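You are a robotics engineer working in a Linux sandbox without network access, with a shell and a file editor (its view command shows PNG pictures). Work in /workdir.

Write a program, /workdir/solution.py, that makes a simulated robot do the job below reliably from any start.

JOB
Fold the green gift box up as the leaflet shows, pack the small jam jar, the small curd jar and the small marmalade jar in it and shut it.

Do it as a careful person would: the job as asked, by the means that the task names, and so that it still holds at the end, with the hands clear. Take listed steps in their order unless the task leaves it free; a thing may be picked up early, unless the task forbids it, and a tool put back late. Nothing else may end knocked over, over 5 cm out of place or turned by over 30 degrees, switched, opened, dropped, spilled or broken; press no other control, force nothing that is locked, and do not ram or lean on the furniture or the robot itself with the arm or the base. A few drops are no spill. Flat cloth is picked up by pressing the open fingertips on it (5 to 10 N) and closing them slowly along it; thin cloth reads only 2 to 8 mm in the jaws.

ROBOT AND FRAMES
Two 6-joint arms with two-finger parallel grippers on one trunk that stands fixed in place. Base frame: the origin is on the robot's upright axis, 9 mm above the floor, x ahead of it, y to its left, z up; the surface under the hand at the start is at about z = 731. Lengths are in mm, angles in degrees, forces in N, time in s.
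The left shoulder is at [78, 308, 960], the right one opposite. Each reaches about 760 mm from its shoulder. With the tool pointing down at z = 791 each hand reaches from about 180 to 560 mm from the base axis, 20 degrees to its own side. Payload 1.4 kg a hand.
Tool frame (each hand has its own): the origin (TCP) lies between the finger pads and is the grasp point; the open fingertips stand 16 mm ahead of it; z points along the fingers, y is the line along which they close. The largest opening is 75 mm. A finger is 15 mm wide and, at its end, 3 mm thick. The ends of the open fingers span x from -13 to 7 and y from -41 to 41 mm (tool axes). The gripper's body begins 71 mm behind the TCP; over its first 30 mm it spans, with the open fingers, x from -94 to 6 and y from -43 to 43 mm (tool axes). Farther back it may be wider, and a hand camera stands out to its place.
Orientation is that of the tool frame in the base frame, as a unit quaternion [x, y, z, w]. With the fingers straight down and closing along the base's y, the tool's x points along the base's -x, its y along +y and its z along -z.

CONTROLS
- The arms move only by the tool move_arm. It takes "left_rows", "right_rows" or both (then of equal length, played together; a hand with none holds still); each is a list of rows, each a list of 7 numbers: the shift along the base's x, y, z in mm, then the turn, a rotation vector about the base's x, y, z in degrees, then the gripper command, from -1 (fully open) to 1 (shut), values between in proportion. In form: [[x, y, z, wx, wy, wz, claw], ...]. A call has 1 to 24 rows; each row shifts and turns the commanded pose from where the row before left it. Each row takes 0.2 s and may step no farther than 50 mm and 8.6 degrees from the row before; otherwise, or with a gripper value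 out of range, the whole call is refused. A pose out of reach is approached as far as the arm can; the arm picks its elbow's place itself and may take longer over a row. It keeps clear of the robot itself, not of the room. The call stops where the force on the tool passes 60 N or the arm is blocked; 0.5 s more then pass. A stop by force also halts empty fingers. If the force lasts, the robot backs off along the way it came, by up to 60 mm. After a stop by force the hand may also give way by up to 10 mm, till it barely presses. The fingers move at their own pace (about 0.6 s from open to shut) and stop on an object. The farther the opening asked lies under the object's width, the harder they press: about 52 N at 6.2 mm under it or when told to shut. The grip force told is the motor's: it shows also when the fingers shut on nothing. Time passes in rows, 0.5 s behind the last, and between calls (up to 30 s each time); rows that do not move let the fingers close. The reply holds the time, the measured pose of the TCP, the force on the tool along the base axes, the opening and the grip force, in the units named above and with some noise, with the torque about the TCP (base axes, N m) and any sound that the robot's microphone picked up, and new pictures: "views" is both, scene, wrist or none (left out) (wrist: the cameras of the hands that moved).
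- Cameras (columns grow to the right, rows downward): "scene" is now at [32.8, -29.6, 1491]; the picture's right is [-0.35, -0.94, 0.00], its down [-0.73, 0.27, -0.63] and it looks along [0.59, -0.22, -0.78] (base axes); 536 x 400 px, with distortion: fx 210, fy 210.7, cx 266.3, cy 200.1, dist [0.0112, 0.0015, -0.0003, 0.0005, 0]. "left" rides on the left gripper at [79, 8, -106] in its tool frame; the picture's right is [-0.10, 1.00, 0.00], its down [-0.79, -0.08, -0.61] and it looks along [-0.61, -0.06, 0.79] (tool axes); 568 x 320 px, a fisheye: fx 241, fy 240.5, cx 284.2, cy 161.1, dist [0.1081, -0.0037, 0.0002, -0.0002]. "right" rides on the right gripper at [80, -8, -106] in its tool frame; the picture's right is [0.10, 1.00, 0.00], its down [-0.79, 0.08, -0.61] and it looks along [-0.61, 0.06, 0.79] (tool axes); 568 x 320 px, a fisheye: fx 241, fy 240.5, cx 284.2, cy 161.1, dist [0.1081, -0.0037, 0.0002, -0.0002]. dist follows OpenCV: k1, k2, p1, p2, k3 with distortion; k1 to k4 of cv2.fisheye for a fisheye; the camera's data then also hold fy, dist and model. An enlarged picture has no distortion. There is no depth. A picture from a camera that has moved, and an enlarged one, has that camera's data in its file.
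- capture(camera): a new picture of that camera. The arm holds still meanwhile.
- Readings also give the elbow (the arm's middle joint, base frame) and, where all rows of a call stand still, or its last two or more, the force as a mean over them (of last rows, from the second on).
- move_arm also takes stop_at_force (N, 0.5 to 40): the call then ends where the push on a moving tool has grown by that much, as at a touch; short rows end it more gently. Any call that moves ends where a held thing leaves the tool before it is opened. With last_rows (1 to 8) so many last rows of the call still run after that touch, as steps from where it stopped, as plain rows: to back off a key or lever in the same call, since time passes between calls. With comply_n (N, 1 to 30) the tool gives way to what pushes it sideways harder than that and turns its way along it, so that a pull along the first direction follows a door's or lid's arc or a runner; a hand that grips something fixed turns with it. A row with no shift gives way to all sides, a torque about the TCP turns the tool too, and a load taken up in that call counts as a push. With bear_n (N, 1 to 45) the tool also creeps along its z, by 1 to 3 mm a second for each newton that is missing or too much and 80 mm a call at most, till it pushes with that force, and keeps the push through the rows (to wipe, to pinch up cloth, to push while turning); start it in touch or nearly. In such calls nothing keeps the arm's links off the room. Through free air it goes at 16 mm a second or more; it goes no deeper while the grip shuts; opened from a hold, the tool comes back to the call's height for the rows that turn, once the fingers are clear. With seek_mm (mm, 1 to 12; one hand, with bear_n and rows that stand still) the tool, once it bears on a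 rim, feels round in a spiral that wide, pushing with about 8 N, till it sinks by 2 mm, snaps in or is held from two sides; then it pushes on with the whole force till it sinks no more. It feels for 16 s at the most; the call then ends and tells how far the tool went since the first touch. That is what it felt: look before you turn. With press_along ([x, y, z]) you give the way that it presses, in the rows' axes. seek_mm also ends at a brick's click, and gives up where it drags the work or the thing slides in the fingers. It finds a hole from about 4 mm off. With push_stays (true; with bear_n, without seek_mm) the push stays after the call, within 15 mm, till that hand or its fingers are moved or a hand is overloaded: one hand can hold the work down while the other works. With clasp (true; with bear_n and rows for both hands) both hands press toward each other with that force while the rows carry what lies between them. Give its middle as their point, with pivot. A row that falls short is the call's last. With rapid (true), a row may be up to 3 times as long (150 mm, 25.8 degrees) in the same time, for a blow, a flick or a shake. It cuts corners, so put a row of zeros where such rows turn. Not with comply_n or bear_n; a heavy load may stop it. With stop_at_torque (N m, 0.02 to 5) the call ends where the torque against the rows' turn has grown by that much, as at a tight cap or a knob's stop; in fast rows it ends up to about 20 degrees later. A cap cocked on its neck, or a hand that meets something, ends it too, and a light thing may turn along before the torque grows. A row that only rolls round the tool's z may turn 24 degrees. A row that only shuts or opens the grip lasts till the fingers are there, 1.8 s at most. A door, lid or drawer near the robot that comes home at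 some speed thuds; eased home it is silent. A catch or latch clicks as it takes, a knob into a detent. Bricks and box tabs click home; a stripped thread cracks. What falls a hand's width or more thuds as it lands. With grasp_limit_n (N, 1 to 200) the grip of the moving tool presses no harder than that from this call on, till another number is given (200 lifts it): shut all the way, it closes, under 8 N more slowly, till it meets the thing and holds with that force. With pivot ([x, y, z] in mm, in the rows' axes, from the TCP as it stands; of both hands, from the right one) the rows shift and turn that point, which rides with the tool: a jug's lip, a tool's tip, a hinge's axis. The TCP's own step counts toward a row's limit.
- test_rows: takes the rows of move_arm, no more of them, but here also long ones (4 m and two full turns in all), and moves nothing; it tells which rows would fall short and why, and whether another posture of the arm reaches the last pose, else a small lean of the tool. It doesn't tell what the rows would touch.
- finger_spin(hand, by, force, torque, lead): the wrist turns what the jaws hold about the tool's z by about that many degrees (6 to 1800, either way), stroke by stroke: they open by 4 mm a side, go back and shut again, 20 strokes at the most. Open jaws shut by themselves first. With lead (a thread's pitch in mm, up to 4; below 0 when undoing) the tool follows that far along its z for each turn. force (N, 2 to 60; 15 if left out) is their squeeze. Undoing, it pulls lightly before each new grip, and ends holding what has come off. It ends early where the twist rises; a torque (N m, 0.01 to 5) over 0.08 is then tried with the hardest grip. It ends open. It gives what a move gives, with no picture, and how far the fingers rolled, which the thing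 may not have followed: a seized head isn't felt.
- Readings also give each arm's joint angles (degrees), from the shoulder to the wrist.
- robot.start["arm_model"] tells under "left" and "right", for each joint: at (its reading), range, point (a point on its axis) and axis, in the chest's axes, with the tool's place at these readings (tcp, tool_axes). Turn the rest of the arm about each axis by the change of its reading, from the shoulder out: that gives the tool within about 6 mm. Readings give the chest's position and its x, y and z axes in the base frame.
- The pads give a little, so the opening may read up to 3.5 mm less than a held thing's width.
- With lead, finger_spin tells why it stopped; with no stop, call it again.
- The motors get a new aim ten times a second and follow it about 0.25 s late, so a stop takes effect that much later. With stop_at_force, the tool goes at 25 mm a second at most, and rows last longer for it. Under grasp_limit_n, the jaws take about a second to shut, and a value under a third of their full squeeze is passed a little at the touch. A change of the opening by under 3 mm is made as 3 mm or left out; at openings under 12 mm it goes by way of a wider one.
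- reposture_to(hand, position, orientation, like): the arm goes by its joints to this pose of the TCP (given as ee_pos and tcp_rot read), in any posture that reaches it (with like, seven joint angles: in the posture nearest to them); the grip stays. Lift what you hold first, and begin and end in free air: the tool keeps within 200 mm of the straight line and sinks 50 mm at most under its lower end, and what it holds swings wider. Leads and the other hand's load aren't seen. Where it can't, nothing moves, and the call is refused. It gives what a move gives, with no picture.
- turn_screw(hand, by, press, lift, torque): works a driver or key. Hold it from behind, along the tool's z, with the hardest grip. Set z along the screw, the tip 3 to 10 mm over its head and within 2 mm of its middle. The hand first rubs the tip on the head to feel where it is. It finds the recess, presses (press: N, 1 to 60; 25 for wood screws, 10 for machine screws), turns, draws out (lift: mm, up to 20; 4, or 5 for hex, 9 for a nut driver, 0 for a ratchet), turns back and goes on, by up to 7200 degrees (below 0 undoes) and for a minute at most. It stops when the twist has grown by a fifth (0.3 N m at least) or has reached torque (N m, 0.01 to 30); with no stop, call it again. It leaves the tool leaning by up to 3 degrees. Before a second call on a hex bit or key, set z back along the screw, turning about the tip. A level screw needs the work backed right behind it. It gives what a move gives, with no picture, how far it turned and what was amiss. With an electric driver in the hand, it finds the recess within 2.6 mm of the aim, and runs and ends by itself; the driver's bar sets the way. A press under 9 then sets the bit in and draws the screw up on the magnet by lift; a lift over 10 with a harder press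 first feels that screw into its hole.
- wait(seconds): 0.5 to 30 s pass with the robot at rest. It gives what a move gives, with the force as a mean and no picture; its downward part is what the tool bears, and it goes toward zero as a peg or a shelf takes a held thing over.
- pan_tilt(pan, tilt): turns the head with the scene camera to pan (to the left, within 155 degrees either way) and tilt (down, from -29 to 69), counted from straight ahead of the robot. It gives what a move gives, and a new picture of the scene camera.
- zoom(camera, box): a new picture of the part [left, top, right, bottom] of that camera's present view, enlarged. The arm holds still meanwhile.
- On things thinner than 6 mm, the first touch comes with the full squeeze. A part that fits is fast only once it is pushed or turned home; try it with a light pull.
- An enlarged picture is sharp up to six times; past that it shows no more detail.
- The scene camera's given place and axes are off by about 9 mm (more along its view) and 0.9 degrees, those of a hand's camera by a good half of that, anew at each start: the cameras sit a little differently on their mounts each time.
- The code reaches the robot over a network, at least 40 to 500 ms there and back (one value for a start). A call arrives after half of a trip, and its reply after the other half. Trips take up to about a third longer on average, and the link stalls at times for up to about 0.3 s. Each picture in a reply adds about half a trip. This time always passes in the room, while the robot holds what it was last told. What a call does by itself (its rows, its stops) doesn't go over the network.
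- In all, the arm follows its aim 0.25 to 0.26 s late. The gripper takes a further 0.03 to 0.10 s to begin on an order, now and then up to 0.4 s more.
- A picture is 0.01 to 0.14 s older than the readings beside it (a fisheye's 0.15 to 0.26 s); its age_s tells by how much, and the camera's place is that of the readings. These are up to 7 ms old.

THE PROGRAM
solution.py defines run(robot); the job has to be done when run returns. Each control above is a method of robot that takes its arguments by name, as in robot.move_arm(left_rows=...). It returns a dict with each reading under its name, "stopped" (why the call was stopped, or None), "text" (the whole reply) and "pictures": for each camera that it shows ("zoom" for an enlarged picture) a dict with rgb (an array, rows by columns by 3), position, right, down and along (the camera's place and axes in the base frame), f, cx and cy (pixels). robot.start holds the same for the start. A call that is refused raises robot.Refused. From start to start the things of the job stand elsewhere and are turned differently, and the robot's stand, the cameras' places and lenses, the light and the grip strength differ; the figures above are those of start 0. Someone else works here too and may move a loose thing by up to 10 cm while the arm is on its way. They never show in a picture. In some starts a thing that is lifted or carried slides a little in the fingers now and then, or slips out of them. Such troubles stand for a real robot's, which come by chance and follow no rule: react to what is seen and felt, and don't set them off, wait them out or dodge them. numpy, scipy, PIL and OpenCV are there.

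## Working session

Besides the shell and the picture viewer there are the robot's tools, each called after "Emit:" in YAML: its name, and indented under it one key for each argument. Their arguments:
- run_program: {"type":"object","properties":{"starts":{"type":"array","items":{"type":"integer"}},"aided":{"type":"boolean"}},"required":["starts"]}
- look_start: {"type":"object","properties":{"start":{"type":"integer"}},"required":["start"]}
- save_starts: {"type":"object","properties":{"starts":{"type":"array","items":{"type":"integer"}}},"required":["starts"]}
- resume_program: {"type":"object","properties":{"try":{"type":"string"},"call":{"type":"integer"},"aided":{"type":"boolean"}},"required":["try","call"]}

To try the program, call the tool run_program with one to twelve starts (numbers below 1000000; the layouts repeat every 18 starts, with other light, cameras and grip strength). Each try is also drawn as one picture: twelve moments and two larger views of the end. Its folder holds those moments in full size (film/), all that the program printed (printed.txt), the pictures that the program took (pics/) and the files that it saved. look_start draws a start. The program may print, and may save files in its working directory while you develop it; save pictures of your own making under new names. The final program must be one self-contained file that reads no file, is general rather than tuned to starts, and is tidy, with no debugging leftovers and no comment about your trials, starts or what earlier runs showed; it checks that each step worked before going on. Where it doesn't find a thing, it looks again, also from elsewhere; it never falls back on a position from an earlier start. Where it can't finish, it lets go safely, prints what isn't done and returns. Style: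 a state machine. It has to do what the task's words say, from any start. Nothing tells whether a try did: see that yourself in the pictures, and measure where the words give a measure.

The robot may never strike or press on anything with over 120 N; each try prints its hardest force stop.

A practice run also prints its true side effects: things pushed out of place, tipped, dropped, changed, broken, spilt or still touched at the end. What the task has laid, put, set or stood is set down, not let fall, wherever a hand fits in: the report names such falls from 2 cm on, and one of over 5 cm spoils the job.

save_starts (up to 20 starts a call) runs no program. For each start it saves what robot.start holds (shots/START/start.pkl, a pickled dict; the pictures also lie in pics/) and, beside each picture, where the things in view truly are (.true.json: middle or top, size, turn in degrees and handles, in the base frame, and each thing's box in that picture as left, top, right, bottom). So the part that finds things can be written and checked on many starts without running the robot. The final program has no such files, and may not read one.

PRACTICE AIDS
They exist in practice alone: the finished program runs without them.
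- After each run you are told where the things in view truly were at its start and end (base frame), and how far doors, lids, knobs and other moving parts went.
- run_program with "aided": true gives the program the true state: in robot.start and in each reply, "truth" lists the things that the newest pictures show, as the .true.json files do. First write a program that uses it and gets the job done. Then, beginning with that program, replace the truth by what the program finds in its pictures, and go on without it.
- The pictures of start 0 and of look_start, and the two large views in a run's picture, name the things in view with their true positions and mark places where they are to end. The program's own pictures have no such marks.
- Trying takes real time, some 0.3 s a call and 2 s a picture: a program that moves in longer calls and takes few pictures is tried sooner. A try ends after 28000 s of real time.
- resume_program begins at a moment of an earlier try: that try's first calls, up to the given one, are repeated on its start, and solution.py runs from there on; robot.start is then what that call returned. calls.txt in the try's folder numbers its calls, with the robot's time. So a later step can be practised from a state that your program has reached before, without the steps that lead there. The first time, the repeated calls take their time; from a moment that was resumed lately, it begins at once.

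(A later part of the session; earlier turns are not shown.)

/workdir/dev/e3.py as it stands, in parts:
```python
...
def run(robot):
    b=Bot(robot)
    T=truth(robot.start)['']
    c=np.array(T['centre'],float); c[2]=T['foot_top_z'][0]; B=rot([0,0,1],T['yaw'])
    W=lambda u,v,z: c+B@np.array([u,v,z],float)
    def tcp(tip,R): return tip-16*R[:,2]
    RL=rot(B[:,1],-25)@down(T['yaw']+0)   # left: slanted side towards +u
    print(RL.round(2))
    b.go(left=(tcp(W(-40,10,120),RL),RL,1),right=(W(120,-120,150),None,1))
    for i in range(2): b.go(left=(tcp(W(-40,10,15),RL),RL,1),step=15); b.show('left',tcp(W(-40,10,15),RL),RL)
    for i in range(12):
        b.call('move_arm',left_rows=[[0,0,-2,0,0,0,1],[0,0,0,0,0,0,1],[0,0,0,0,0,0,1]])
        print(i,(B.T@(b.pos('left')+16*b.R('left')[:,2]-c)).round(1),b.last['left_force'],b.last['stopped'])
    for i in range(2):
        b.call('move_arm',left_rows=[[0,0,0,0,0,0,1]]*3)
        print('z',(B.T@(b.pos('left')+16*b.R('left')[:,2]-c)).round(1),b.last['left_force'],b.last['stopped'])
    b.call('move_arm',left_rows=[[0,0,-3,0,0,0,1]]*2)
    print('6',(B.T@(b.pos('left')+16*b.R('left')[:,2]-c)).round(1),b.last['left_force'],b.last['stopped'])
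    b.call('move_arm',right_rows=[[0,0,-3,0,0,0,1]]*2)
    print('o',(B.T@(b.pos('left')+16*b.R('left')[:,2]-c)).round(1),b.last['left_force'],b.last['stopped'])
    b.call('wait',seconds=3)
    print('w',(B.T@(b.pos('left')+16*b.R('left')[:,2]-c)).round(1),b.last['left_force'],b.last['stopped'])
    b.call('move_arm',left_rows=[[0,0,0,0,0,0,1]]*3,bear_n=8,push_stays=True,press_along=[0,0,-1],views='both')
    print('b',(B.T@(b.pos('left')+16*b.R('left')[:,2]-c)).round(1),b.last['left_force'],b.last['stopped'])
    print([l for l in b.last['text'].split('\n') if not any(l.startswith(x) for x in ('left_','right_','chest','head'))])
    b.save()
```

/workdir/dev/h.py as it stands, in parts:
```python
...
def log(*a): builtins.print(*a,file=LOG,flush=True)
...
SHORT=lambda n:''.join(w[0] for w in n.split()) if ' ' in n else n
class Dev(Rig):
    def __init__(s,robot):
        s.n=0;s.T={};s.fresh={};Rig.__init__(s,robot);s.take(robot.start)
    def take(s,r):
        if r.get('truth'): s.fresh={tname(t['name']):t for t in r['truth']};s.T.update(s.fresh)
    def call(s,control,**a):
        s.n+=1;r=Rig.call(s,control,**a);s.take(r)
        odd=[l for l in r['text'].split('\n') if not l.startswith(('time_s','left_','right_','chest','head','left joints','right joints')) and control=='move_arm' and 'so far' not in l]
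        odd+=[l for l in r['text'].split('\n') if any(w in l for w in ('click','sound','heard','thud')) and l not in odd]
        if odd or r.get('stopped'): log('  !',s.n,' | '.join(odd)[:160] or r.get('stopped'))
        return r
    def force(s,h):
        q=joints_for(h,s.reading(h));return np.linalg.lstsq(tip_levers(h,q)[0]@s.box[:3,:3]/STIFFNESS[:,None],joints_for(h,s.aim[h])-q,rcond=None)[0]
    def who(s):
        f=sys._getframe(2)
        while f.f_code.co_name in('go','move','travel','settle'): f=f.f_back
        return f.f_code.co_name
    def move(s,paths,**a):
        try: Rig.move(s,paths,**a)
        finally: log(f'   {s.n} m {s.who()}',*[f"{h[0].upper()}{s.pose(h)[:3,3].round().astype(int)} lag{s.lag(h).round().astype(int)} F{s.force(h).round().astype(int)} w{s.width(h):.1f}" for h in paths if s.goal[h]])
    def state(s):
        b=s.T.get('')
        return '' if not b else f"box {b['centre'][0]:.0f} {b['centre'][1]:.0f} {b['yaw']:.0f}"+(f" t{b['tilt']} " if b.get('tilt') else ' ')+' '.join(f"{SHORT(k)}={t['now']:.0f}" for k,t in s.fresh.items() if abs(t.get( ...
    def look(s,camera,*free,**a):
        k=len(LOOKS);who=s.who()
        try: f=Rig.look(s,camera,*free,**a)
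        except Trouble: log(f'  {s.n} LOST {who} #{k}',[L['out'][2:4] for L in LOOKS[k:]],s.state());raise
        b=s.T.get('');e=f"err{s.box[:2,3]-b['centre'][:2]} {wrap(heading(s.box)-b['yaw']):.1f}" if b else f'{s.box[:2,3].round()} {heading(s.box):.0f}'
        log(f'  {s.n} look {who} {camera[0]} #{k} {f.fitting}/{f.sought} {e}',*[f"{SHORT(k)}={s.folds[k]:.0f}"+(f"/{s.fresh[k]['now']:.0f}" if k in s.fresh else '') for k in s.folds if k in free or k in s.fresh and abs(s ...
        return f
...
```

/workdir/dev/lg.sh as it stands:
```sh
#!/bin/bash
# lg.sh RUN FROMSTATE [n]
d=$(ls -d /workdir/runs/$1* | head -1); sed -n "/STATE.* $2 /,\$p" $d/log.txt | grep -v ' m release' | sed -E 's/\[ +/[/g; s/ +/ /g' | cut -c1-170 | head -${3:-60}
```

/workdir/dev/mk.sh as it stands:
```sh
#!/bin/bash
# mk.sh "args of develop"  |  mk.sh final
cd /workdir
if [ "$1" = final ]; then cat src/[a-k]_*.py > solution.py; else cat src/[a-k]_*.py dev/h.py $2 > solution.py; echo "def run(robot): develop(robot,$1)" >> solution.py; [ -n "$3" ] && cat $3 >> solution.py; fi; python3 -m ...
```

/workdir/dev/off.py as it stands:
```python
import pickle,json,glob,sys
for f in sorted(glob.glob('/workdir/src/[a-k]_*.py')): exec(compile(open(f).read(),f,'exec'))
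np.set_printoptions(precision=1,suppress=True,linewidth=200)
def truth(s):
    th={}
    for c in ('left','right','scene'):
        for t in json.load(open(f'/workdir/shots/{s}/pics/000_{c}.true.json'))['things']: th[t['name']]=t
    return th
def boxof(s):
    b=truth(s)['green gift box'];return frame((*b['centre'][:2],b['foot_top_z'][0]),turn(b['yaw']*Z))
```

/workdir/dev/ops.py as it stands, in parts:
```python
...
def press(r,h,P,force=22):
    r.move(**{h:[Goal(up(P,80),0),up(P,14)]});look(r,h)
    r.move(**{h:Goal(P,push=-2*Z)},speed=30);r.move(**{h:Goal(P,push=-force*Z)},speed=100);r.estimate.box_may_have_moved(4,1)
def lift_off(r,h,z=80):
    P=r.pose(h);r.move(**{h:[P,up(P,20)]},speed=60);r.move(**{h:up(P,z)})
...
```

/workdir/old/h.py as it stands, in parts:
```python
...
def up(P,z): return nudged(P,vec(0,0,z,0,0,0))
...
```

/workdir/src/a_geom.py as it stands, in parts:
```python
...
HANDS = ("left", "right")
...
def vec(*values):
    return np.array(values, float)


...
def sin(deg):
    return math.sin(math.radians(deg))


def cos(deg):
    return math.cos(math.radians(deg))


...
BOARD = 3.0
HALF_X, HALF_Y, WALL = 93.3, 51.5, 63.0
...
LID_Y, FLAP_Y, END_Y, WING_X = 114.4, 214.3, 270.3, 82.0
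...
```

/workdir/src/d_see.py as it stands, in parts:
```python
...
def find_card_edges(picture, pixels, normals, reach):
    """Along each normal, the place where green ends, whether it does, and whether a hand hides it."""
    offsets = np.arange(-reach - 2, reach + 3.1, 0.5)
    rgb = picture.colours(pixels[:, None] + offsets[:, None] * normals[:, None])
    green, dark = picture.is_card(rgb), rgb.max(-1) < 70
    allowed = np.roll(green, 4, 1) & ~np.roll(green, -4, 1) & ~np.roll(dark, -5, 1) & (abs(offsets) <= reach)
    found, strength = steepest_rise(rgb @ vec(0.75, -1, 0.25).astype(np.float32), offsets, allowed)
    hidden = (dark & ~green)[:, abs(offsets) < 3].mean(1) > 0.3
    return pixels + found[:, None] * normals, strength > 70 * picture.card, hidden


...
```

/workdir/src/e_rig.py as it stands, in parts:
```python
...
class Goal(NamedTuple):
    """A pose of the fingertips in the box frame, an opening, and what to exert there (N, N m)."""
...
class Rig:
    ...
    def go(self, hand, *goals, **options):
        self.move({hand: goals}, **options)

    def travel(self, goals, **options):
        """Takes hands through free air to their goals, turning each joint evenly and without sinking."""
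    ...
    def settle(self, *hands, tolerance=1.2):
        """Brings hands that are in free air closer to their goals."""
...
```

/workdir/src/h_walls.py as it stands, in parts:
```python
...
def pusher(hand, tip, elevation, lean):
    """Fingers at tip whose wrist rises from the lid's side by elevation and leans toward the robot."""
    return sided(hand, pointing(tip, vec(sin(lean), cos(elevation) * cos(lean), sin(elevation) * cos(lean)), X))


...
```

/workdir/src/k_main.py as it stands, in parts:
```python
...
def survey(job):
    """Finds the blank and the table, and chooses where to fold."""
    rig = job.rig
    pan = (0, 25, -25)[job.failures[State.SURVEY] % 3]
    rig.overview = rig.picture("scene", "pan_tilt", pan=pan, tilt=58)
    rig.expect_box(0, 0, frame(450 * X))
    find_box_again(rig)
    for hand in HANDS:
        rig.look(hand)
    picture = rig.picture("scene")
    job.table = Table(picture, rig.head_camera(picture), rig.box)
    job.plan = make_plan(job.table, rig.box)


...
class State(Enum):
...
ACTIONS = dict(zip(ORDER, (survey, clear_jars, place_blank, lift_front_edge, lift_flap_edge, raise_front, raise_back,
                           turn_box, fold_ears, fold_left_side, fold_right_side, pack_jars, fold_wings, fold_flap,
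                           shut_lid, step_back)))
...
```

Emit:
run_program:
  starts: [4,11]
  aided: true

```text
start 4: the program ran to its end; ended at 141 s after 107 calls; force stops 0; side effects: none; picture: runs/091_start4/film.png
truly, at the start (base frame, mm): green gift box middle [460.0, -85.0, 741.0], turned -88.0 degrees; small jam jar middle [441.0, 240.0, 760.0], turned -112.0 degrees; green gift box inside top [464.0, -85.0, 743.0], turned -88.0 degrees; small curd jar middle [686.0, 21.0, 760.0], turned 138.0 degrees; small marmalade jar middle [667.0, -355.0, 760.0], turned 85.0 degrees; green gift box left front ear middle [376.0, 25.0, 741.0], turned to -0.0 degrees (shut 90.0, open 0.0); green gift box left inner wall middle [455.0, 109.0, 741.0], turned to -0.0 degrees (shut 90.0, open 0.0); green gift box left wall top middle [456.0, 75.0, 741.0], turned to -0.0 degrees (shut 90.0, open 0.0); green gift box left outer wall middle [457.0, 40.0, 741.0], turned to 0.0 degrees (shut 90.0, open 0.0); green gift box right front ear middle [382.0, -200.0, 741.0], turned to -0.0 degrees (shut 90.0, open 0.0); green gift box front wall middle [378.0, -87.0, 741.0], turned to 0.0 degrees (shut 90.0, open 0.0); green gift box right outer wall middle [464.0, -210.0, 741.0], turned to 0.0 degrees (shut 90.0, open 0.0); green gift box right wall top middle [465.0, -245.0, 741.0], turned to -0.0 degrees (shut 90.0, open 0.0); green gift box left back ear middle [539.0, 30.0, 741.0], turned to 0.0 degrees (shut 90.0, open 0.0); green gift box right inner wall middle [466.0, -279.0, 741.0], turned to -0.0 degrees (shut 90.0, open 0.0); green gift box right back ear middle [545.0, -195.0, 741.0], turned to 0.0 degrees (shut 90.0, open 0.0)
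truly, at the end (base frame, mm): green gift box middle [386.0, -8.0, 741.0], turned -174.0 degrees; small jam jar middle [444.0, 399.0, 760.0], turned -88.0 degrees; green gift box inside top [386.0, -12.0, 743.0], turned -174.0 degrees; small curd jar middle [628.0, 285.0, 760.0], turned 161.0 degrees; small marmalade jar middle [667.0, -355.0, 760.0], turned 85.0 degrees; green gift box front wall middle [377.0, 74.0, 741.0], turned to 0.0 degrees (shut 90.0, open 0.0); green gift box right front ear middle [265.0, 61.0, 741.0], turned to 0.0 degrees (shut 90.0, open 0.0); green gift box right outer wall middle [261.0, -21.0, 741.0], turned to -0.0 degrees (shut 90.0, open 0.0); green gift box right wall top middle [227.0, -25.0, 741.0], turned to -0.1 degrees (shut 90.0, open 0.0); green gift box left front ear middle [489.0, 85.0, 742.0], turned to 0.4 degrees (shut 90.0, open 0.0); green gift box back wall middle [395.0, -91.0, 741.0], turned to 0.0 degrees (shut 90.0, open 0.0); green gift box right inner wall middle [193.0, -29.0, 741.0], turned to -0.0 degrees (shut 90.0, open 0.0); green gift box right back ear middle [282.0, -101.0, 741.0], turned to 0.0 degrees (shut 90.0, open 0.0); green gift box left outer wall middle [510.0, 5.0, 741.0], turned to 0.0 degrees (shut 90.0, open 0.0); green gift box left wall top middle [545.0, 9.0, 741.0], turned to 0.2 degrees (shut 90.0, open 0.0); green gift box left back ear middle [506.0, -77.0, 741.0], turned to 0.2 degrees (shut 90.0, open 0.0)
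truly, parts that move: green gift box left front ear turns from 90 (shut) to 0 (open) degrees: -0 at the start, -0 to 0.4 on the way, 0.4 at the end; green gift box left inner wall turns from 90 (shut) to 0 (open) degrees: -0 at the start, -0 to -0 on the way, 0 at the end; green gift box left wall top turns from 90 (shut) to 0 (open) degrees: -0 at the start, -0 to 0.3 on the way, 0.2 at the end; green gift box left outer wall turns from 90 (shut) to 0 (open) degrees: 0 at the start, 0 to 0 on the way, 0 at the end; green gift box right front ear turns from 90 (shut) to 0 (open) degrees: -0 at the start, -0 to -0 on the way, 0 at the end; green gift box front wall turns from 90 (shut) to 0 (open) degrees: 0 at the start, -0.1 to 0 on the way, 0 at the end; green gift box right outer wall turns from 90 (shut) to 0 (open) degrees: 0 at the start, 0 to 0 on the way, -0 at the end; green gift box right wall top turns from 90 (shut) to 0 (open) degrees: -0 at the start, -0.1 to -0 on the way, -0.1 at the end
Trying to lift the front wall's edge: the front panel stands at 1 degrees.
Trying to lift the front wall's edge: the front panel stands at 1 degrees.

start 11: the program ran to its end; ended at 29 s after 20 calls; force stops 0; side effects: none; picture: runs/091_start11/film.png
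truly, at the start (base frame, mm): green gift box middle [405.0, 220.0, 733.0], turned 92.0 degrees; small jam jar middle [177.0, 507.0, 751.0], turned -39.0 degrees; green gift box inside top [401.0, 220.0, 734.0], turned 92.0 degrees; small curd jar middle [273.0, 519.0, 751.0], turned 24.0 degrees; small marmalade jar middle [306.0, 60.0, 751.0], turned -60.0 degrees; green gift box left lid wing middle [244.0, 110.0, 733.0], turned to 0.0 degrees (shut 90.0, open 0.0); green gift box left back ear middle [327.0, 105.0, 733.0], turned to 0.0 degrees (shut 90.0, open 0.0); green gift box left inner wall middle [411.0, 26.0, 733.0], turned to -0.0 degrees (shut 90.0, open 0.0); green gift box left wall top middle [410.0, 60.0, 733.0], turned to -0.0 degrees (shut 90.0, open 0.0); green gift box left outer wall middle [409.0, 95.0, 733.0], turned to -0.0 degrees (shut 90.0, open 0.0); green gift box right lid wing middle [238.0, 320.0, 733.0], turned to 0.0 degrees (shut 90.0, open 0.0); green gift box right back ear middle [321.0, 330.0, 733.0], turned to 0.0 degrees (shut 90.0, open 0.0); green gift box lid middle [241.0, 215.0, 733.0], turned to -0.0 degrees (shut 90.0, open 0.0); green gift box back wall middle [322.0, 218.0, 733.0], turned to -0.0 degrees (shut 90.0, open 0.0); green gift box tuck flap middle [163.0, 213.0, 733.0], turned to -0.0 degrees (shut 90.0, open 0.0); green gift box right outer wall middle [402.0, 345.0, 733.0], turned to -0.0 degrees (shut 90.0, open 0.0)
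truly, at the end (base frame, mm): green gift box middle [405.0, 220.0, 733.0], turned 92.0 degrees; small jam jar middle [177.0, 507.0, 751.0], turned -39.0 degrees; green gift box inside top [401.0, 220.0, 734.0], turned 92.0 degrees; small curd jar middle [273.0, 519.0, 751.0], turned 24.0 degrees; small marmalade jar middle [306.0, 60.0, 751.0], turned -60.0 degrees; green gift box right lid wing middle [238.0, 320.0, 733.0], turned to 0.0 degrees (shut 90.0, open 0.0); green gift box right back ear middle [321.0, 330.0, 733.0], turned to 0.0 degrees (shut 90.0, open 0.0); green gift box right inner wall middle [400.0, 414.0, 733.0], turned to -0.0 degrees (shut 90.0, open 0.0); green gift box right wall top middle [401.0, 380.0, 733.0], turned to -0.0 degrees (shut 90.0, open 0.0); green gift box right outer wall middle [402.0, 345.0, 733.0], turned to -0.0 degrees (shut 90.0, open 0.0); green gift box lid middle [241.0, 215.0, 733.0], turned to -0.0 degrees (shut 90.0, open 0.0); green gift box back wall middle [322.0, 218.0, 733.0], turned to -0.0 degrees (shut 90.0, open 0.0); green gift box tuck flap middle [163.0, 213.0, 733.0], turned to -0.0 degrees (shut 90.0, open 0.0); green gift box right front ear middle [484.0, 335.0, 733.0], turned to -0.0 degrees (shut 90.0, open 0.0); green gift box front wall middle [488.0, 222.0, 733.0], turned to 0.0 degrees (shut 90.0, open 0.0); green gift box left lid wing middle [244.0, 110.0, 733.0], turned to 0.0 degrees (shut 90.0, open 0.0)
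truly, parts that move: green gift box left lid wing turns from 90 (shut) to 0 (open) degrees: 0 at the start, 0 to 0 on the way, 0 at the end; green gift box left back ear turns from 90 (shut) to 0 (open) degrees: 0 at the start, 0 to 0 on the way, 0 at the end; green gift box left inner wall turns from 90 (shut) to 0 (open) degrees: -0 at the start, -0 to -0 on the way, -0 at the end; green gift box left wall top turns from 90 (shut) to 0 (open) degrees: -0 at the start, -0 to -0 on the way, -0 at the end; green gift box left outer wall turns from 90 (shut) to 0 (open) degrees: -0 at the start, -0 to -0 on the way, -0 at the end; green gift box right lid wing turns from 90 (shut) to 0 (open) degrees: 0 at the start, 0 to 0 on the way, 0 at the end; green gift box right back ear turns from 90 (shut) to 0 (open) degrees: 0 at the start, 0 to 0 on the way, 0 at the end; green gift box lid turns from 90 (shut) to 0 (open) degrees: -0 at the start, -0 to -0 on the way, -0 at the end
Trying to find the blank: the box doesn't look as it should.
Trying to find the blank: the box doesn't look as it should.
```

```bash
cd /workdir && dev/lg.sh 091_start4 PLACE 42 | cut -c1-130; dev/lg.sh 091_start11 SURVEY 12; cat dev/lv.py
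```

```text
STATE 42 PLACE box 457 -86 -88 jam[444, 399, 760] cur[628, 285, 760] mar[667, -355, 760]
 43 m slide_blank L[-149 -66 70] lag[-3 -1 0] F[0 0 -1] w0.0 R[130 127 74] lag[0 -4 -3] F[0 1 -1] w0.0
 44 look slide_blank l #3 385/393 err[-2.1 -1.1] -1.0
 45 look slide_blank r #4 187/194 err[-2.1 -1.9] -0.6
 46 m slide_blank L[-152 -68 11] lag[0 1 1] F[0 0 -1] w0.0 R[129 124 14] lag[1 -1 -1] F[0 0 -1] w0.0
 47 m slide_blank L[-154 -69 0] lag[2 2 0] F[0 0 -5] w0.0 R[131 118 -2] lag[-1 5 3] F[0 1 -4] w0.0
 48 m slide_blank L[-139 -54 1] lag[-3 -3 0] F[2 2 -2] w0.0 R[107 118 -1] lag[-1 0 -1] F[-4 1 -4] w0.0
 49 m slide_blank L[-183 42 0] lag[3 -1 1] F[3 1 -2] w0.0 R[89 -99 2] lag[-2 -3 -5] F[-3 -2 -7] w0.0
 50 m slide_blank L[-182 41 1] lag[1 0 1] F[3 -1 -3] w0.0 R[88 -105 2] lag[-1 3 -5] F[-2 -2 -7] w0.0
 51 m slide_blank L[-184 41 78] lag[2 1 2] F[0 0 2] w0.0 R[90 -105 81] lag[-2 0 2] F[0 0 3] w0.0
 52 look slide_blank l #5 219/231 err[-4.6 5.7] -1.0
 53 look slide_blank r #6 354/364 err[-4.3 0.7] -0.3
 54 m slide_blank L[-1 -124 68] lag[1 1 2] F[0 0 1] w0.0 R[-93 220 71] lag[0 -1 1] F[0 0 0] w0.0
 55 look slide_blank l #7 253/280 err[-4.1 0.5] -0.4
 56 look slide_blank r #8 159/167 err[-4.2 -0.3] -0.5
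 57 m slide_blank L[0 -123 11] lag[0 0 1] F[0 0 -1] w0.0 R[-94 220 13] lag[1 -1 1] F[-1 0 -1] w0.0
 58 m slide_blank L[1 -125 0] lag[-1 2 0] F[0 0 -4] w0.0 R[-88 219 -1] lag[-5 0 3] F[-1 0 -4] w0.0
 59 m slide_blank L[1 -108 0] lag[-1 0 0] F[0 3 -3] w0.0 R[-83 210 -2] lag[1 1 0] F[3 -3 -5] w0.0
 60 m slide_blank L[-46 -122 -1] lag[-14 2 -4] F[-4 1 -4] w0.0 R[0 207 -3] lag[-9 -1 -4] F[2 -2 -5] w0.0
 61 m slide_blank L[-51 -123 -1] lag[-9 3 -4] F[-4 1 -4] w0.0 R[-13 208 -2] lag[4 -2 -5] F[-3 0 -3] w0.0
 62 m slide_blank L[-50 -121 80] lag[-1 -2 -1] F[0 0 1] w0.0 R[-13 210 76] lag[0 -2 2] F[0 0 2] w0.0
 63 look slide_blank l #9 241/249 err[-4.1 1.8] -0.8
 64 look slide_blank r #10 196/204 err[-4.5 -0.7] -0.9
STATE 64 FRONT_EDGE box 386 -8 -174 
 65 m lift_edge R[1 -83 56] lag[0 0 3] F[0 0 1] w74.0 L[91 -460 239] lag[0 2 1] F[0 0 1] w0.0
 66 m lift_edge R[-27 -79 15] lag[2 -1 1] F[0 0 0] w74.0
 67 look lift_edge r #11 222/223 err[-4.4 -1.1] -0.9
 68 m lift_edge R[-25 -82 14] lag[0 1 2] F[0 0 0] w74.0
 69 m lift_edge R[-23 -81 13] lag[-2 0 3] F[0 0 0] w74.0
 70 m lift_edge R[-26 -81 15] lag[1 0 1] F[0 0 1] w74.0
 71 m lift_edge R[-25 -80 15] lag[0 -1 1] F[0 0 1] w74.0
 72 m lift_edge R[-22 -79 7] lag[-3 -2 -3] F[-2 -1 -5] w74.0
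 73 m lift_edge R[-11 -75 -11] lag[-14 -5 15] F[0 -1 -34] w73.6
 74 m lift_edge R[-11 -75 -11] lag[-14 -4 15] F[0 2 -34] w60.8
 75 m lift_edge R[-11 -62 -7] lag[-14 -16 17] F[2 0 -27] w31.6
 76 m lift_edge R[-19 -86 10] lag[-6 8 0] F[0 0 -9] w74.8
 77 m lift_edge R[10 -84 76] lag[-1 0 0] F[0 1 1] w75.2
 78 look lift_edge r #12 230/231 err[-8.7 2.3] -0.9 front=1/0
!! Trying to lift the front wall's edge: the front panel stands at 1 degrees.
STATE 84 FRONT_EDGE box 386 -8 -174 
 85 m find_box_again L[88 -456 239] lag[-2 1 1] F[0 0 2] w14.0 R[167 422 241] lag[-1 -1 -1] F[0 0 0] w75.2
 87 look find_box_again s #14 546/608 err[-6.3 -1.2] -0.1
STATE 0 SURVEY box 405 220 92 
 2 m find_box_again L[-199 441 241] lag[-1 -1 -1] F[0 0 -1] w74.9 R[-203 -440 240] lag[3 0 0] F[0 0 0] w74.9
 4 look find_box_again s #0 454/488 err[2.3 13.3] -0.4
 5 look survey l #1 406/413 err[0.6 9.1] -0.3
 6 LOST survey #2 [(198, 394), (198, 392)] box 405 220 92 
!! Trying to find the blank: the box doesn't look as it should.
STATE 10 SURVEY box 405 220 92 
 12 m find_box_again L[-200 440 240] lag[0 0 0] F[0 0 0] w74.9 R[-202 -439 239] lag[2 -1 1] F[0 0 0] w74.9
 14 look find_box_again s #4 456/485 err[-4.3 10.3] -0.4
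 15 look survey l #5 407/412 err[-1.7 7.9] -0.4
 16 LOST survey #6 [(184, 372), (189, 374)] box 405 220 92 
!! Trying to find the blank: the box doesn't look as it should.
# usage: lv.py run i j ... : overlays of looks (red: before, yellow: after)
exec(open('/workdir/dev/off.py').read())
def getpic(L):
    p=Picture.__new__(Picture);p.__dict__.update(L['pic']);p.rgb=p.rgb.astype(np.float32);return p
def after(L,change=None):
    c=L['out'][0] if change is None else change
    return nudged(L['camera'],c),{**L['folds'],**{n:L['folds'][n]+d for n,d in zip(L['free'],c[6:])}}
def draw(p,*states,S=2):
    im=cv2.resize(np.clip(p.rgb,0,255).astype(np.uint8),None,fx=S,fy=S,interpolation=cv2.INTER_CUBIC)
    for (cam,folds),col in zip(states,((255,0,0),(255,255,0))):
        for x,y in green_outline(p,cam,folds)[:,4:6]: cv2.circle(im,(int((x+.5)*S),int((y+.5)*S)),1,col,-1)
    return im
if __name__=='__main__':
    Ls=pickle.load(open(glob.glob(f'/workdir/runs/{sys.argv[1]}*/looks.pkl')[0],'rb'))
    ims=[draw(getpic(Ls[int(i)]),(Ls[int(i)]['camera'],Ls[int(i)]['folds']),after(Ls[int(i)])) for i in sys.argv[2:]]
    im=np.concatenate(ims,0)
    cv2.imwrite('/workdir/view/lv.png',im[...,::-1])
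```

```bash
cd /workdir && python3 dev/lv.py 091_start11 3
```

```text
(no output)
```

View /workdir/view/lv.png

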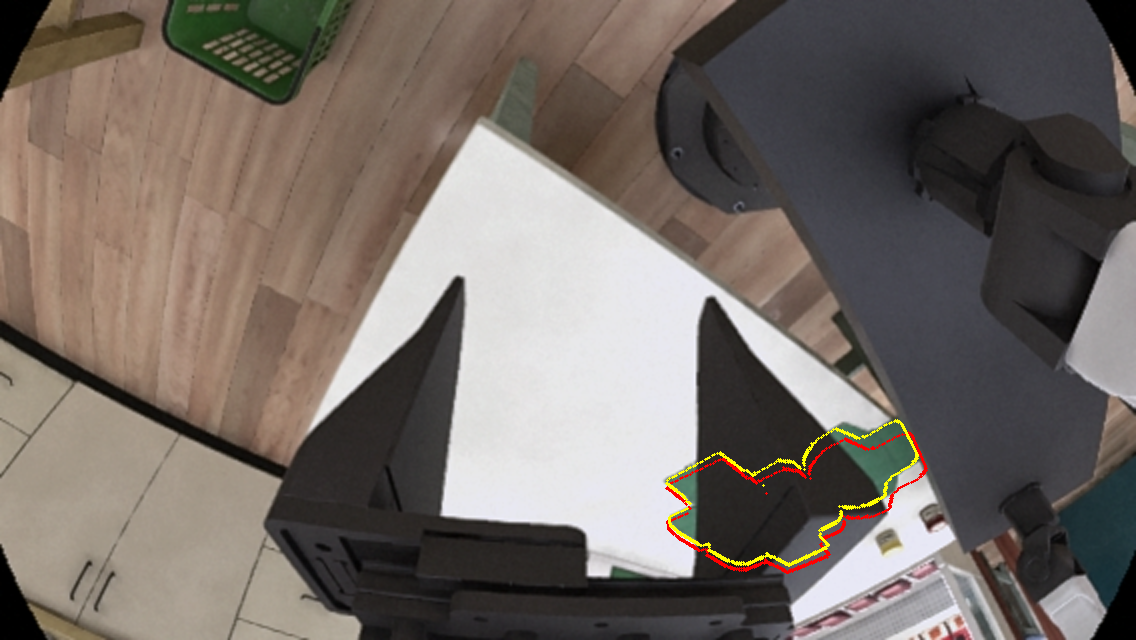

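```bash
cd /workdir && python3 - <<'E'
p='src/d_see.py';s=open(p).read()
s=s.replace("hidden = (dark & ~green)[:, abs(offsets) < 3]","hidden = ((rgb.max(-1) < 110) & ~green)[:, abs(offsets) < 3]")
open(p,'w').write(s)
p='src/k_main.py';s=open(p).read()
s=s.replace('''    for hand in HANDS:
        rig.look(hand)
    picture''','''    for hand in HANDS:
        with contextlib.suppress(Trouble):
            rig.look(hand)
    picture''')
open(p,'w').write(s)
p='dev/h.py';s=open(p).read()
s=s.replace('''    def force(s,h):''','''    def tr(s,cam='left'):
        s.call('capture',camera=cam);log('      >',s.n,s.state())
    def force(s,h):''').replace("in('go','move','travel','settle')","in('go','move','travel','settle','work')")
s=s.replace('''    def state(s):''','''        if s.who() in TRACE: s.tr(TRACE[s.who()])
    def state(s):''').replace("class Dev(Rig):","TRACE={}\nclass Dev(Rig):")
open(p,'w').write(s)
E
cat > dev/x1.py <<'E'
TRACE.update(lift_edge='left')
def lift_edge(rig, hand, side, x, radius, thrust, angles):
    def goal(angle, gap, inward, upward):
        along, across = vec(0, side * cos(angle), sin(angle)), vec(0, -side * sin(angle), cos(angle))
        tip = vec(x, side * HALF_Y, BOARD / 2) + (radius + gap) * along + vec(0, 3 * side, -1)
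        return Goal(pusher("right", tip, 90 - side * 10, 0), 0, upward * across - inward * along)
    rig.go(hand, up(goal(0, 10, 0, 0).pose, 12))
    rig.look(hand)
    rig.settle(hand, tolerance=2)
    rig.go(hand, goal(0, 8, 0, -4), speed=30)
    rig.go(hand, goal(0, 0, 5, -3.5), goal(0,0,thrust,-3), speed=60, rest=1)
    for a in angles: rig.go(hand, goal(a, 0, thrust, 210 / radius), speed=50)
    rig.go(hand, goal(angles[-1] / 2, 0, 0, 0), goal(angles[-1] / 2, 25, 0, 0), speed=100)
def lift_front_edge(job):
    rig=job.rig
    hold = pusher("right", (-30, -20, 4), 58, 15)
    rig.travel({"right": Goal(up(hold, 80), 0), "left": Goal(pusher("right", (-30, -135, 80), 105, 0), 0)})
    press(rig, "right", hold, 22)
    rig.go("right", Goal(hold, push=-22*Z-5*Y))
    lift_edge(rig, "left", -1, -30, WALL, 11, (3,10,20,30,40,48))
    lift_off(rig,"right",80)
def lift_flap_edge(job):
    rig=job.rig;TRACE.update(lift_edge='right')
    hold = pusher("left", (0, -24, 4), 107, 18)
    rig.travel({"left": Goal(up(hold, 80), 0), "right": Goal(pusher("right", (0, 290, 80), 80, 0), 0)})
    press(rig, "left", hold, 22)
    lift_edge(rig, "right", 1, 0, END_Y-HALF_Y, 5, (2,10,20,35,50,65))
    lift_off(rig,"left",80)
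ACTIONS[State.FRONT_EDGE]=lift_front_edge;ACTIONS[State.FLAP_EDGE]=lift_flap_edge
E
grep -n "def pusher" -A3 src/h_walls.py; grep -n "def front\|def raise_front\|def back\|def raise_back\|def push" -A14 old/ops.py | cut -c1-230 | head -70
```

```text
50:def pusher(hand, tip, elevation, lean):
51-    """Fingers at tip whose wrist rises from the lid's side by elevation and leans toward the robot."""
52-    return sided(hand, pointing(tip, vec(sin(lean), cos(elevation) * cos(lean), sin(elevation) * cos(lean)), X))
53-
53:def back_off(P,d): return P@frame((0,0,-d))
54-F=vec(0,-HALF_Y,BOARD/2)
55-def pointing(tip,axis,camera):
56-    z=-unit(axis);x=unit(camera-z*(camera@z));return frame(tip,np.column_stack([x,np.cross(z,x),z]))
57-def grip_pose(h,a,u,tilt,toe): return about(F,-(a-90)*X)@M(h,hand_pose([u,-HALF_Y,39.5],toe,(tilt,0)))
58-def holding(P,down=0,torque=0,push=0*Z):
59-    H=vec(P[0,3],*F[1:]);f=push-down*Z
60-    return Goal(P,None,f,np.cross((H-P[:3,3])/1000,f)-torque*X)
61-def pinch(r,h,grip):
62-    def at():
63-        P=grip_pose(h,92,*grip);a=r.folds['front'];return frame((0,-55*cos(a)-1.5,63*sin(a)-63))@P
64-    r.move(**{h:[Goal(up(at(),95),36),up(at(),45)]});look(r,h,free=['front'],doubt=5)
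65-    r.move(**{h:[up(at(),35),at()]},speed=100)
66-    r.move(**{h:Goal(at(),0)},grasp_limit_n=200,rest=2);r.rep('pinched',h,cam=h)
67-def let_go(r,h):
--
90:def pusher(h,tip,e,side): return M(h,pointing(tip,vec(sin(side),cos(e)*cos(side),sin(e)*cos(side)),X))
91-def press(r,h,P,force=22):
92-    r.move(**{h:[Goal(up(P,80),0),up(P,14)]});look(r,h)
93-    r.move(**{h:Goal(P,push=-2*Z)},speed=30);r.move(**{h:Goal(P,push=-force*Z)},speed=100);r.estimate.box_may_have_moved(4,1)
94-def lift_off(r,h,z=80):
95-    P=r.pose(h);r.move(**{h:[P,up(P,20)]},speed=60);r.move(**{h:up(P,z)})
96-def wall_stroke(h,d,u,side,steps,radius=52,bias=0):
97-    """d=1: back wall; steps: (angle, hand elevation, force)"""
98-    out=[]
99-    for t,e,f in steps:
100-        along,n=vec(0,d*cos(t),sin(t)),vec(0,-d*sin(t),cos(t))
101-        out.append(Goal(pusher(h,vec(u,d*HALF_Y,1.5)+radius*along-4.2*n,90-d*(90-e),side),0,f*n+min(f,12)*bias*along))
102-    return out
103-
104:def raise_front(r,h,u=-30):
105-    o=OTHER[h];press(r,h,pusher(h,vec(u,31,4),61,15))
106-    path=wall_stroke(h,-1,u,10,[(8,45,0),(25,45,1),(45,45,3),(65,45,4),(90,45,4.5),(115,45,5),(136,55,7),(146,60,19),(157,63,27)]);P=path[0].pose
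107-    r.move(**{o:[Goal(frame((0,-35,70))@P,0),frame((0,-30,8))@P]});look(r,o,free=['front'],doubt=4);r.move(**{o:frame((0,-22,0))@P});r.settle(o)
108-    r.move(**{o:path},speed=80,rest=2);r.folds['front']=157;r.rep('front',o,cam=o)
109-    path=wall_stroke(h,-1,u,10,[(148,60,8),(130,50,3),(105,50,1),(85,45,0),(65,45,0)]);r.folds.update({'front':90,'left front ear':-35,'right front ear':-35})
110-    r.move(**{o:path+[frame((0,-40,70))@path[-1].pose]},speed=100);look(r,o,free=['front','left front ear','right front ear'],doubt=6);r.mark()
111-def hold_for_back(r,h,u=0):
112-    o=OTHER[h];P=pusher(h,vec(u,-24,4),107,18)
113-    lift_off(r,h,60);r.move(**{h:pusher(h,vec(u,200,110),45,10)});r.estimate.box_may_have_moved(3,1)
114-    press(r,o,P,22);r.rep('left alone',o,cam=o);r.mark()
115:def raise_back(r,h,u=0):
116-    o=OTHER[h]
117-    def chain(t,p,c,e,f):
118-        fr=panel_frames({'back':t,'lid':p,'flap':r.folds['flap']});v=END_Y-c;T=fr['flap' if v>FLAP_Y else 'lid' if v>LID_Y else 'back']
119-        return Goal(pusher(h,carry(T,[u,v,-2.7]),e,10),0,f*T[:3,2])
120-    P=pusher(h,vec(u,END_Y-12,5),38,10)
121-    r.move(**{h:[frame((0,25,70))@P,frame((0,25,10))@P]});look(r,h,free=['flap'],doubt=4);r.move(**{h:frame((0,20,0))@P});r.settle(h)
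122-    r.move(**{h:[P]+[chain(*a) for a in [(10,7,14,32,.5),(20,14,22,30,.7),(35,18,30,30,.9),(55,15,32,30,1.1),(80,12,32,35,1.4)]]},speed=100);r.rep('chain',h,cam='scene')
123-    r.folds.update(back=38,lid=2)
124-    r.move(**{h:[chain(*a) for a in [(48,25,32,30,.5),(33,15,30,30,0),(20,8,25,30,0)]]+[pusher(h,vec(u,170,25),33,10)]},speed=120)
125-    r.move(**{h:wall_stroke(h,1,u,10,[(25,30,0),(45,30,1),(65,32,2)],58)},speed=80);H=r.goal[o]
126-    for steps in ([(78,32,3),(90,32,4),(100,33,8),(112,36,11)],[(124,41,11),(136,46,12)],[(146,50,21),(157,53,29)]):
127-        r.move(**{h:wall_stroke(h,1,u,10,steps,59,.15),o:[H._replace(push=H.push+.4*f*sin(t)*Y) for t,e,f in steps]},speed=70,rest=1);r.rep('back',h,o,cam='scene')
128-    r.folds.update(back=157,lid=-62)
129-    steps=[(148,52,9),(130,46,3),(105,38,1),(85,33,0),(65,30,0)]
```

```bash
cd /workdir && sed -i 's/pusher("left"/pusher("right"/' dev/x1.py && dev/mk.sh "resume=('091_start4',64),most=1,until='FRONT'" dev/x1.py; sed -n '62,67p' runs/091_start4/calls.txt | cut -c1-100
```

```text
62 82.4 s move_arm
63 82.4 s capture
64 82.9 s capture
65 86.3 s move_arm
66 87.3 s move_arm
67 87.4 s capture
```

Emit:
resume_program:
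  try: "091_start4"
  call: 64
  aided: true

```text
start 4: the program ran to its end; ended at 142 s after 65 calls; force stops 0; side effects: none; picture: runs/092_start4/film.png
truly, at the start (base frame, mm): green gift box middle [460.0, -85.0, 741.0], turned -88.0 degrees; small jam jar middle [441.0, 240.0, 760.0], turned -112.0 degrees; green gift box inside top [464.0, -85.0, 743.0], turned -88.0 degrees; small curd jar middle [686.0, 21.0, 760.0], turned 138.0 degrees; small marmalade jar middle [667.0, -355.0, 760.0], turned 85.0 degrees; green gift box left front ear middle [376.0, 25.0, 741.0], turned to -0.0 degrees (shut 90.0, open 0.0); green gift box left inner wall middle [455.0, 109.0, 741.0], turned to -0.0 degrees (shut 90.0, open 0.0); green gift box left wall top middle [456.0, 75.0, 741.0], turned to -0.0 degrees (shut 90.0, open 0.0); green gift box left outer wall middle [457.0, 40.0, 741.0], turned to 0.0 degrees (shut 90.0, open 0.0); green gift box right front ear middle [382.0, -200.0, 741.0], turned to -0.0 degrees (shut 90.0, open 0.0); green gift box front wall middle [378.0, -87.0, 741.0], turned to 0.0 degrees (shut 90.0, open 0.0); green gift box right outer wall middle [464.0, -210.0, 741.0], turned to 0.0 degrees (shut 90.0, open 0.0); green gift box right wall top middle [465.0, -245.0, 741.0], turned to -0.0 degrees (shut 90.0, open 0.0); green gift box left back ear middle [539.0, 30.0, 741.0], turned to 0.0 degrees (shut 90.0, open 0.0); green gift box right inner wall middle [466.0, -279.0, 741.0], turned to -0.0 degrees (shut 90.0, open 0.0); green gift box right back ear middle [545.0, -195.0, 741.0], turned to 0.0 degrees (shut 90.0, open 0.0)
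truly, at the end (base frame, mm): green gift box middle [386.0, -8.0, 741.0], turned -174.0 degrees; small jam jar middle [444.0, 399.0, 760.0], turned -88.0 degrees; green gift box inside top [386.0, -12.0, 743.0], turned -174.0 degrees; small curd jar middle [628.0, 285.0, 760.0], turned 161.0 degrees; small marmalade jar middle [667.0, -355.0, 760.0], turned 85.0 degrees; green gift box front wall middle [377.0, 74.0, 741.0], turned to 0.1 degrees (shut 90.0, open 0.0); green gift box right front ear middle [265.0, 61.0, 741.0], turned to 0.0 degrees (shut 90.0, open 0.0); green gift box tuck flap middle [412.0, -249.0, 742.0], turned to 1.1 degrees (shut 90.0, open 0.0); green gift box right outer wall middle [261.0, -21.0, 741.0], turned to 0.0 degrees (shut 90.0, open 0.0); green gift box back wall middle [395.0, -91.0, 741.0], turned to 0.1 degrees (shut 90.0, open 0.0); green gift box left front ear middle [489.0, 85.0, 742.0], turned to 0.4 degrees (shut 90.0, open 0.0); green gift box left outer wall middle [510.0, 6.0, 741.0], turned to 0.0 degrees (shut 90.0, open 0.0); green gift box right wall top middle [227.0, -25.0, 741.0], turned to -0.1 degrees (shut 90.0, open 0.0); green gift box lid middle [403.0, -171.0, 741.0], turned to -0.2 degrees (shut 90.0, open 0.0); green gift box right back ear middle [282.0, -101.0, 741.0], turned to 0.0 degrees (shut 90.0, open 0.0); green gift box left back ear middle [506.0, -77.0, 741.0], turned to 0.2 degrees (shut 90.0, open 0.0)
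truly, parts that move: green gift box left front ear turns from 90 (shut) to 0 (open) degrees: -0 at the start, -0 to 0.4 on the way, 0.4 at the end; green gift box left inner wall turns from 90 (shut) to 0 (open) degrees: -0 at the start, -0 to -0 on the way, 0 at the end; green gift box left wall top turns from 90 (shut) to 0 (open) degrees: -0 at the start, -0 to 0.3 on the way, 0.2 at the end; green gift box left outer wall turns from 90 (shut) to 0 (open) degrees: 0 at the start, 0 to 0 on the way, 0 at the end; green gift box right front ear turns from 90 (shut) to 0 (open) degrees: -0 at the start, -0 to -0 on the way, 0 at the end; green gift box front wall turns from 90 (shut) to 0 (open) degrees: 0 at the start, 0 to 10.2 on the way, 0.1 at the end; green gift box right outer wall turns from 90 (shut) to 0 (open) degrees: 0 at the start, 0 to 0 on the way, 0 at the end; green gift box right wall top turns from 90 (shut) to 0 (open) degrees: -0 at the start, -0.1 to -0 on the way, -0.1 at the end
```

```bash
cd /workdir && dev/lg.sh 092 FRONT_EDGE 80 | cut -c1-130
```

```text
STATE 64 FRONT_EDGE box 386 -8 -174 
 65 m lift_front_edge R[-32 -18 84] lag[2 -2 0] F[0 -1 0] w0.0 L[-30 -135 79] lag[0 0 1] F[0 0 1] w0.0
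 66 m press R[-30 -20 17] lag[0 0 1] F[0 -1 -1] w0.0
 67 look press r #0 205/207 err[-4.6 -0.1] -0.9
 68 m press R[-26 -16 6] lag[-4 -4 -2] F[-2 -5 -6] w0.0
 69 m press R[-20 -12 -2] lag[-10 -8 6] F[-1 -3 -24] w0.0
 70 m lift_front_edge R[-21 -15 0] lag[-9 -5 4] F[-1 -8 -24] w0.0
 71 m lift_edge L[-28 -129 9] lag[-2 1 3] F[0 0 0] w0.0
 > 72 box 386 -8 -174 
 73 look lift_edge l #1 71/72 err[-3. -1.1] -0.8
 74 m lift_edge L[-32 -127 12] lag[2 -1 0] F[0 0 0] w0.0
 > 75 box 386 -8 -174 
 76 m lift_edge L[-30 -129 -2] lag[0 3 2] F[0 1 -4] w0.0
 > 77 box 386 -8 -174 
 78 m lift_edge L[-31 -113 -1] lag[1 -4 1] F[0 10 -2] w0.0
 > 79 box 386 -8 -174 
 80 m lift_edge L[-31 -112 4] lag[1 -5 0] F[0 10 3] w0.0
 > 81 box 386 -8 -174 front=4
 82 m lift_edge L[-31 -112 11] lag[1 -5 0] F[0 10 3] w0.0
 > 83 box 386 -8 -174 front=10
 84 m lift_edge L[-36 -61 34] lag[6 -53 -12] F[0 2 3] w0.0
 > 85 box 386 -8 -174 
 86 m lift_edge L[-40 -49 45] lag[10 -60 -13] F[0 0 2] w0.0
 > 87 box 386 -8 -174 
 88 m lift_edge L[-37 -48 50] lag[7 -55 -9] F[0 0 1] w0.0
 > 89 box 386 -8 -174 
 90 m lift_edge L[-36 -47 51] lag[6 -50 -4] F[0 0 1] w0.0
 > 91 box 386 -8 -174 
 92 m lift_edge L[-29 -135 36] lag[-1 0 0] F[0 0 1] w0.0
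 > 93 box 386 -8 -174 
 94 m lift_off R[-20 -16 23] lag[0 0 -2] F[0 0 0] w0.0
 95 m lift_off R[-19 -15 81] lag[-1 -1 0] F[0 0 0] w0.0
STATE 95 FLAP_EDGE box 386 -8 -174 
 96 m lift_flap_edge L[0 -24 82] lag[0 0 2] F[0 0 1] w0.0 R[0 292 81] lag[0 -2 -1] F[0 0 -1] w0.0
 97 m press L[1 -24 17] lag[-1 0 1] F[0 0 -1] w0.0
 98 look press l #2 179/182 err[-4. -0.8] -0.6
 99 m press L[4 -28 4] lag[-4 4 0] F[-1 2 -5] w0.0
 100 m press L[9 -32 -1] lag[-9 8 5] F[-1 1 -24] w0.0
 101 m lift_edge R[0 283 11] lag[0 0 1] F[0 0 -1] w0.0
 > 102 box 386 -8 -174 
 103 look lift_edge r #3 208/211 err[-5.7 -3.2] -0.7
 104 m lift_edge R[3 284 9] lag[-3 -1 3] F[0 0 1] w0.0
 > 105 box 386 -8 -174 
 106 m lift_edge R[1 285 13] lag[-1 -2 -1] F[0 0 1] w0.0
 > 107 box 386 -8 -174 
 108 m lift_edge R[0 284 13] lag[0 -1 0] F[0 0 1] w0.0
 > 109 box 386 -8 -174 
 110 m lift_edge R[3 283 -1] lag[-3 -2 1] F[0 -1 -5] w0.0
 > 111 box 386 -8 -174 
 112 m lift_edge R[3 268 0] lag[-3 5 0] F[0 -4 -4] w0.0
 > 113 box 386 -8 -174 
 114 m lift_edge R[4 268 9] lag[-4 5 -1] F[0 -4 1] w0.0
 > 115 box 386 -8 -174 
 116 m lift_edge R[2 256 41] lag[-2 14 -3] F[0 -2 1] w0.0
 > 117 box 386 -8 -174 
 118 m lift_edge R[2 238 77] lag[-2 22 -2] F[0 0 1] w0.0
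 > 119 box 386 -8 -174 
 120 m lift_edge R[2 213 125] lag[-2 21 1] F[0 0 1] w0.0
 > 121 box 386 -8 -174 
 122 m lift_edge R[1 179 165] lag[-1 17 3] F[0 0 1] w0.0
 > 123 box 386 -8 -174 
 124 m lift_edge R[0 136 195] lag[0 11 4] F[0 0 -1] w0.0
 > 125 box 386 -8 -174 
 126 m lift_edge R[-1 261 132] lag[1 -1 0] F[0 0 0] w0.0
 > 127 box 386 -8 -174 
 128 m lift_off L[7 -36 17] lag[0 1 2] F[0 0 2] w0.0
 129 m lift_off L[7 -35 78] lag[0 0 1] F[0 0 2] w0.0
STATE 129 FRONT box 386 -8 -174 
END 129 State.FRONT box 386 -8 -174 cpu 2
```

```bash
cd /workdir && python3 - <<'E'
s=open('dev/x1.py').read()
s=s.replace("TRACE.update(lift_edge='left')\n","").replace(";TRACE.update(lift_edge='right')","")
a=s.index("    rig.go(hand, goal(0, 8, 0, -4)");b=s.index("def lift_front_edge")
s=s[:a]+'''    for i in range(2):
        rig.go(hand, goal(0, 8, 0, -4), speed=30)
        rig.go(hand, goal(0, 0, 5, -4), goal(0,0,thrust,-4),None, *[goal(a, 0, thrust, 210 / radius) for a in angles], speed=120)
        rig.tr(hand)
        rig.go(hand, goal(angles[-1] / 2, 0, 0, 0), goal(angles[-1] / 2, 25, 0, 0),up(goal(0, 10, 0, 0).pose, 12), speed=100)
        rig.tr(hand)
'''+s[b:]
s=s.replace("(3,10,20,30,40,48)","(10,25,40)").replace("(2,10,20,35,50,65)","(5,15,30)")
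open('dev/x1.py','w').write(s)
E
dev/mk.sh "resume=('091_start4',64),most=1,until='FRONT'" dev/x1.py
```

```text
(no output)
```

Emit:
resume_program:
  try: "091_start4"
  call: 64
  aided: true

```text
start 4: the program ran to its end; ended at 140 s after 44 calls; force stops 0; side effects: none; picture: runs/093_start4/film.png
truly, at the start (base frame, mm): green gift box middle [460.0, -85.0, 741.0], turned -88.0 degrees; small jam jar middle [441.0, 240.0, 760.0], turned -112.0 degrees; green gift box inside top [464.0, -85.0, 743.0], turned -88.0 degrees; small curd jar middle [686.0, 21.0, 760.0], turned 138.0 degrees; small marmalade jar middle [667.0, -355.0, 760.0], turned 85.0 degrees; green gift box left front ear middle [376.0, 25.0, 741.0], turned to -0.0 degrees (shut 90.0, open 0.0); green gift box left inner wall middle [455.0, 109.0, 741.0], turned to -0.0 degrees (shut 90.0, open 0.0); green gift box left wall top middle [456.0, 75.0, 741.0], turned to -0.0 degrees (shut 90.0, open 0.0); green gift box left outer wall middle [457.0, 40.0, 741.0], turned to 0.0 degrees (shut 90.0, open 0.0); green gift box right front ear middle [382.0, -200.0, 741.0], turned to -0.0 degrees (shut 90.0, open 0.0); green gift box front wall middle [378.0, -87.0, 741.0], turned to 0.0 degrees (shut 90.0, open 0.0); green gift box right outer wall middle [464.0, -210.0, 741.0], turned to 0.0 degrees (shut 90.0, open 0.0); green gift box right wall top middle [465.0, -245.0, 741.0], turned to -0.0 degrees (shut 90.0, open 0.0); green gift box left back ear middle [539.0, 30.0, 741.0], turned to 0.0 degrees (shut 90.0, open 0.0); green gift box right inner wall middle [466.0, -279.0, 741.0], turned to -0.0 degrees (shut 90.0, open 0.0); green gift box right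 back ear middle [545.0, -195.0, 741.0], turned to 0.0 degrees (shut 90.0, open 0.0)
truly, at the end (base frame, mm): green gift box middle [386.0, -8.0, 742.0], turned -174.0 degrees; small jam jar middle [444.0, 399.0, 760.0], turned -88.0 degrees; green gift box inside top [386.0, -12.0, 743.0], turned -174.0 degrees; small curd jar middle [628.0, 285.0, 760.0], turned 161.0 degrees; small marmalade jar middle [667.0, -355.0, 760.0], turned 85.0 degrees; green gift box tuck flap middle [412.0, -249.0, 742.0], turned to 0.8 degrees (shut 90.0, open 0.0); green gift box front wall middle [377.0, 74.0, 743.0], turned to 0.1 degrees (shut 90.0, open 0.0); green gift box lid middle [403.0, -171.0, 741.0], turned to -0.5 degrees (shut 90.0, open 0.0); green gift box right front ear middle [265.0, 61.0, 743.0], turned to 0.0 degrees (shut 90.0, open 0.0); green gift box right outer wall middle [261.0, -21.0, 742.0], turned to 0.0 degrees (shut 90.0, open 0.0); green gift box back wall middle [395.0, -91.0, 741.0], turned to 1.1 degrees (shut 90.0, open 0.0); green gift box left front ear middle [489.0, 85.0, 743.0], turned to 0.4 degrees (shut 90.0, open 0.0); green gift box right lid wing middle [299.0, -183.0, 741.0], turned to 0.0 degrees (shut 90.0, open 0.0); green gift box left lid wing middle [508.0, -160.0, 742.0], turned to 0.3 degrees (shut 90.0, open 0.0); green gift box right wall top middle [227.0, -25.0, 742.0], turned to -0.1 degrees (shut 90.0, open 0.0); green gift box left outer wall middle [510.0, 6.0, 742.0], turned to 0.0 degrees (shut 90.0, open 0.0)
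truly, parts that move: green gift box left front ear turns from 90 (shut) to 0 (open) degrees: -0 at the start, -0 to 0.4 on the way, 0.4 at the end; green gift box left inner wall turns from 90 (shut) to 0 (open) degrees: -0 at the start, -0 to -0 on the way, 0 at the end; green gift box left wall top turns from 90 (shut) to 0 (open) degrees: -0 at the start, -0 to 0.2 on the way, 0.2 at the end; green gift box left outer wall turns from 90 (shut) to 0 (open) degrees: 0 at the start, 0 to 0 on the way, 0 at the end; green gift box right front ear turns from 90 (shut) to 0 (open) degrees: -0 at the start, -0 to -0 on the way, 0 at the end; green gift box front wall turns from 90 (shut) to 0 (open) degrees: 0 at the start, 0 to 0.1 on the way, 0.1 at the end; green gift box right outer wall turns from 90 (shut) to 0 (open) degrees: 0 at the start, 0 to 0 on the way, 0 at the end; green gift box right wall top turns from 90 (shut) to 0 (open) degrees: -0 at the start, -0.1 to -0 on the way, -0.1 at the end
```

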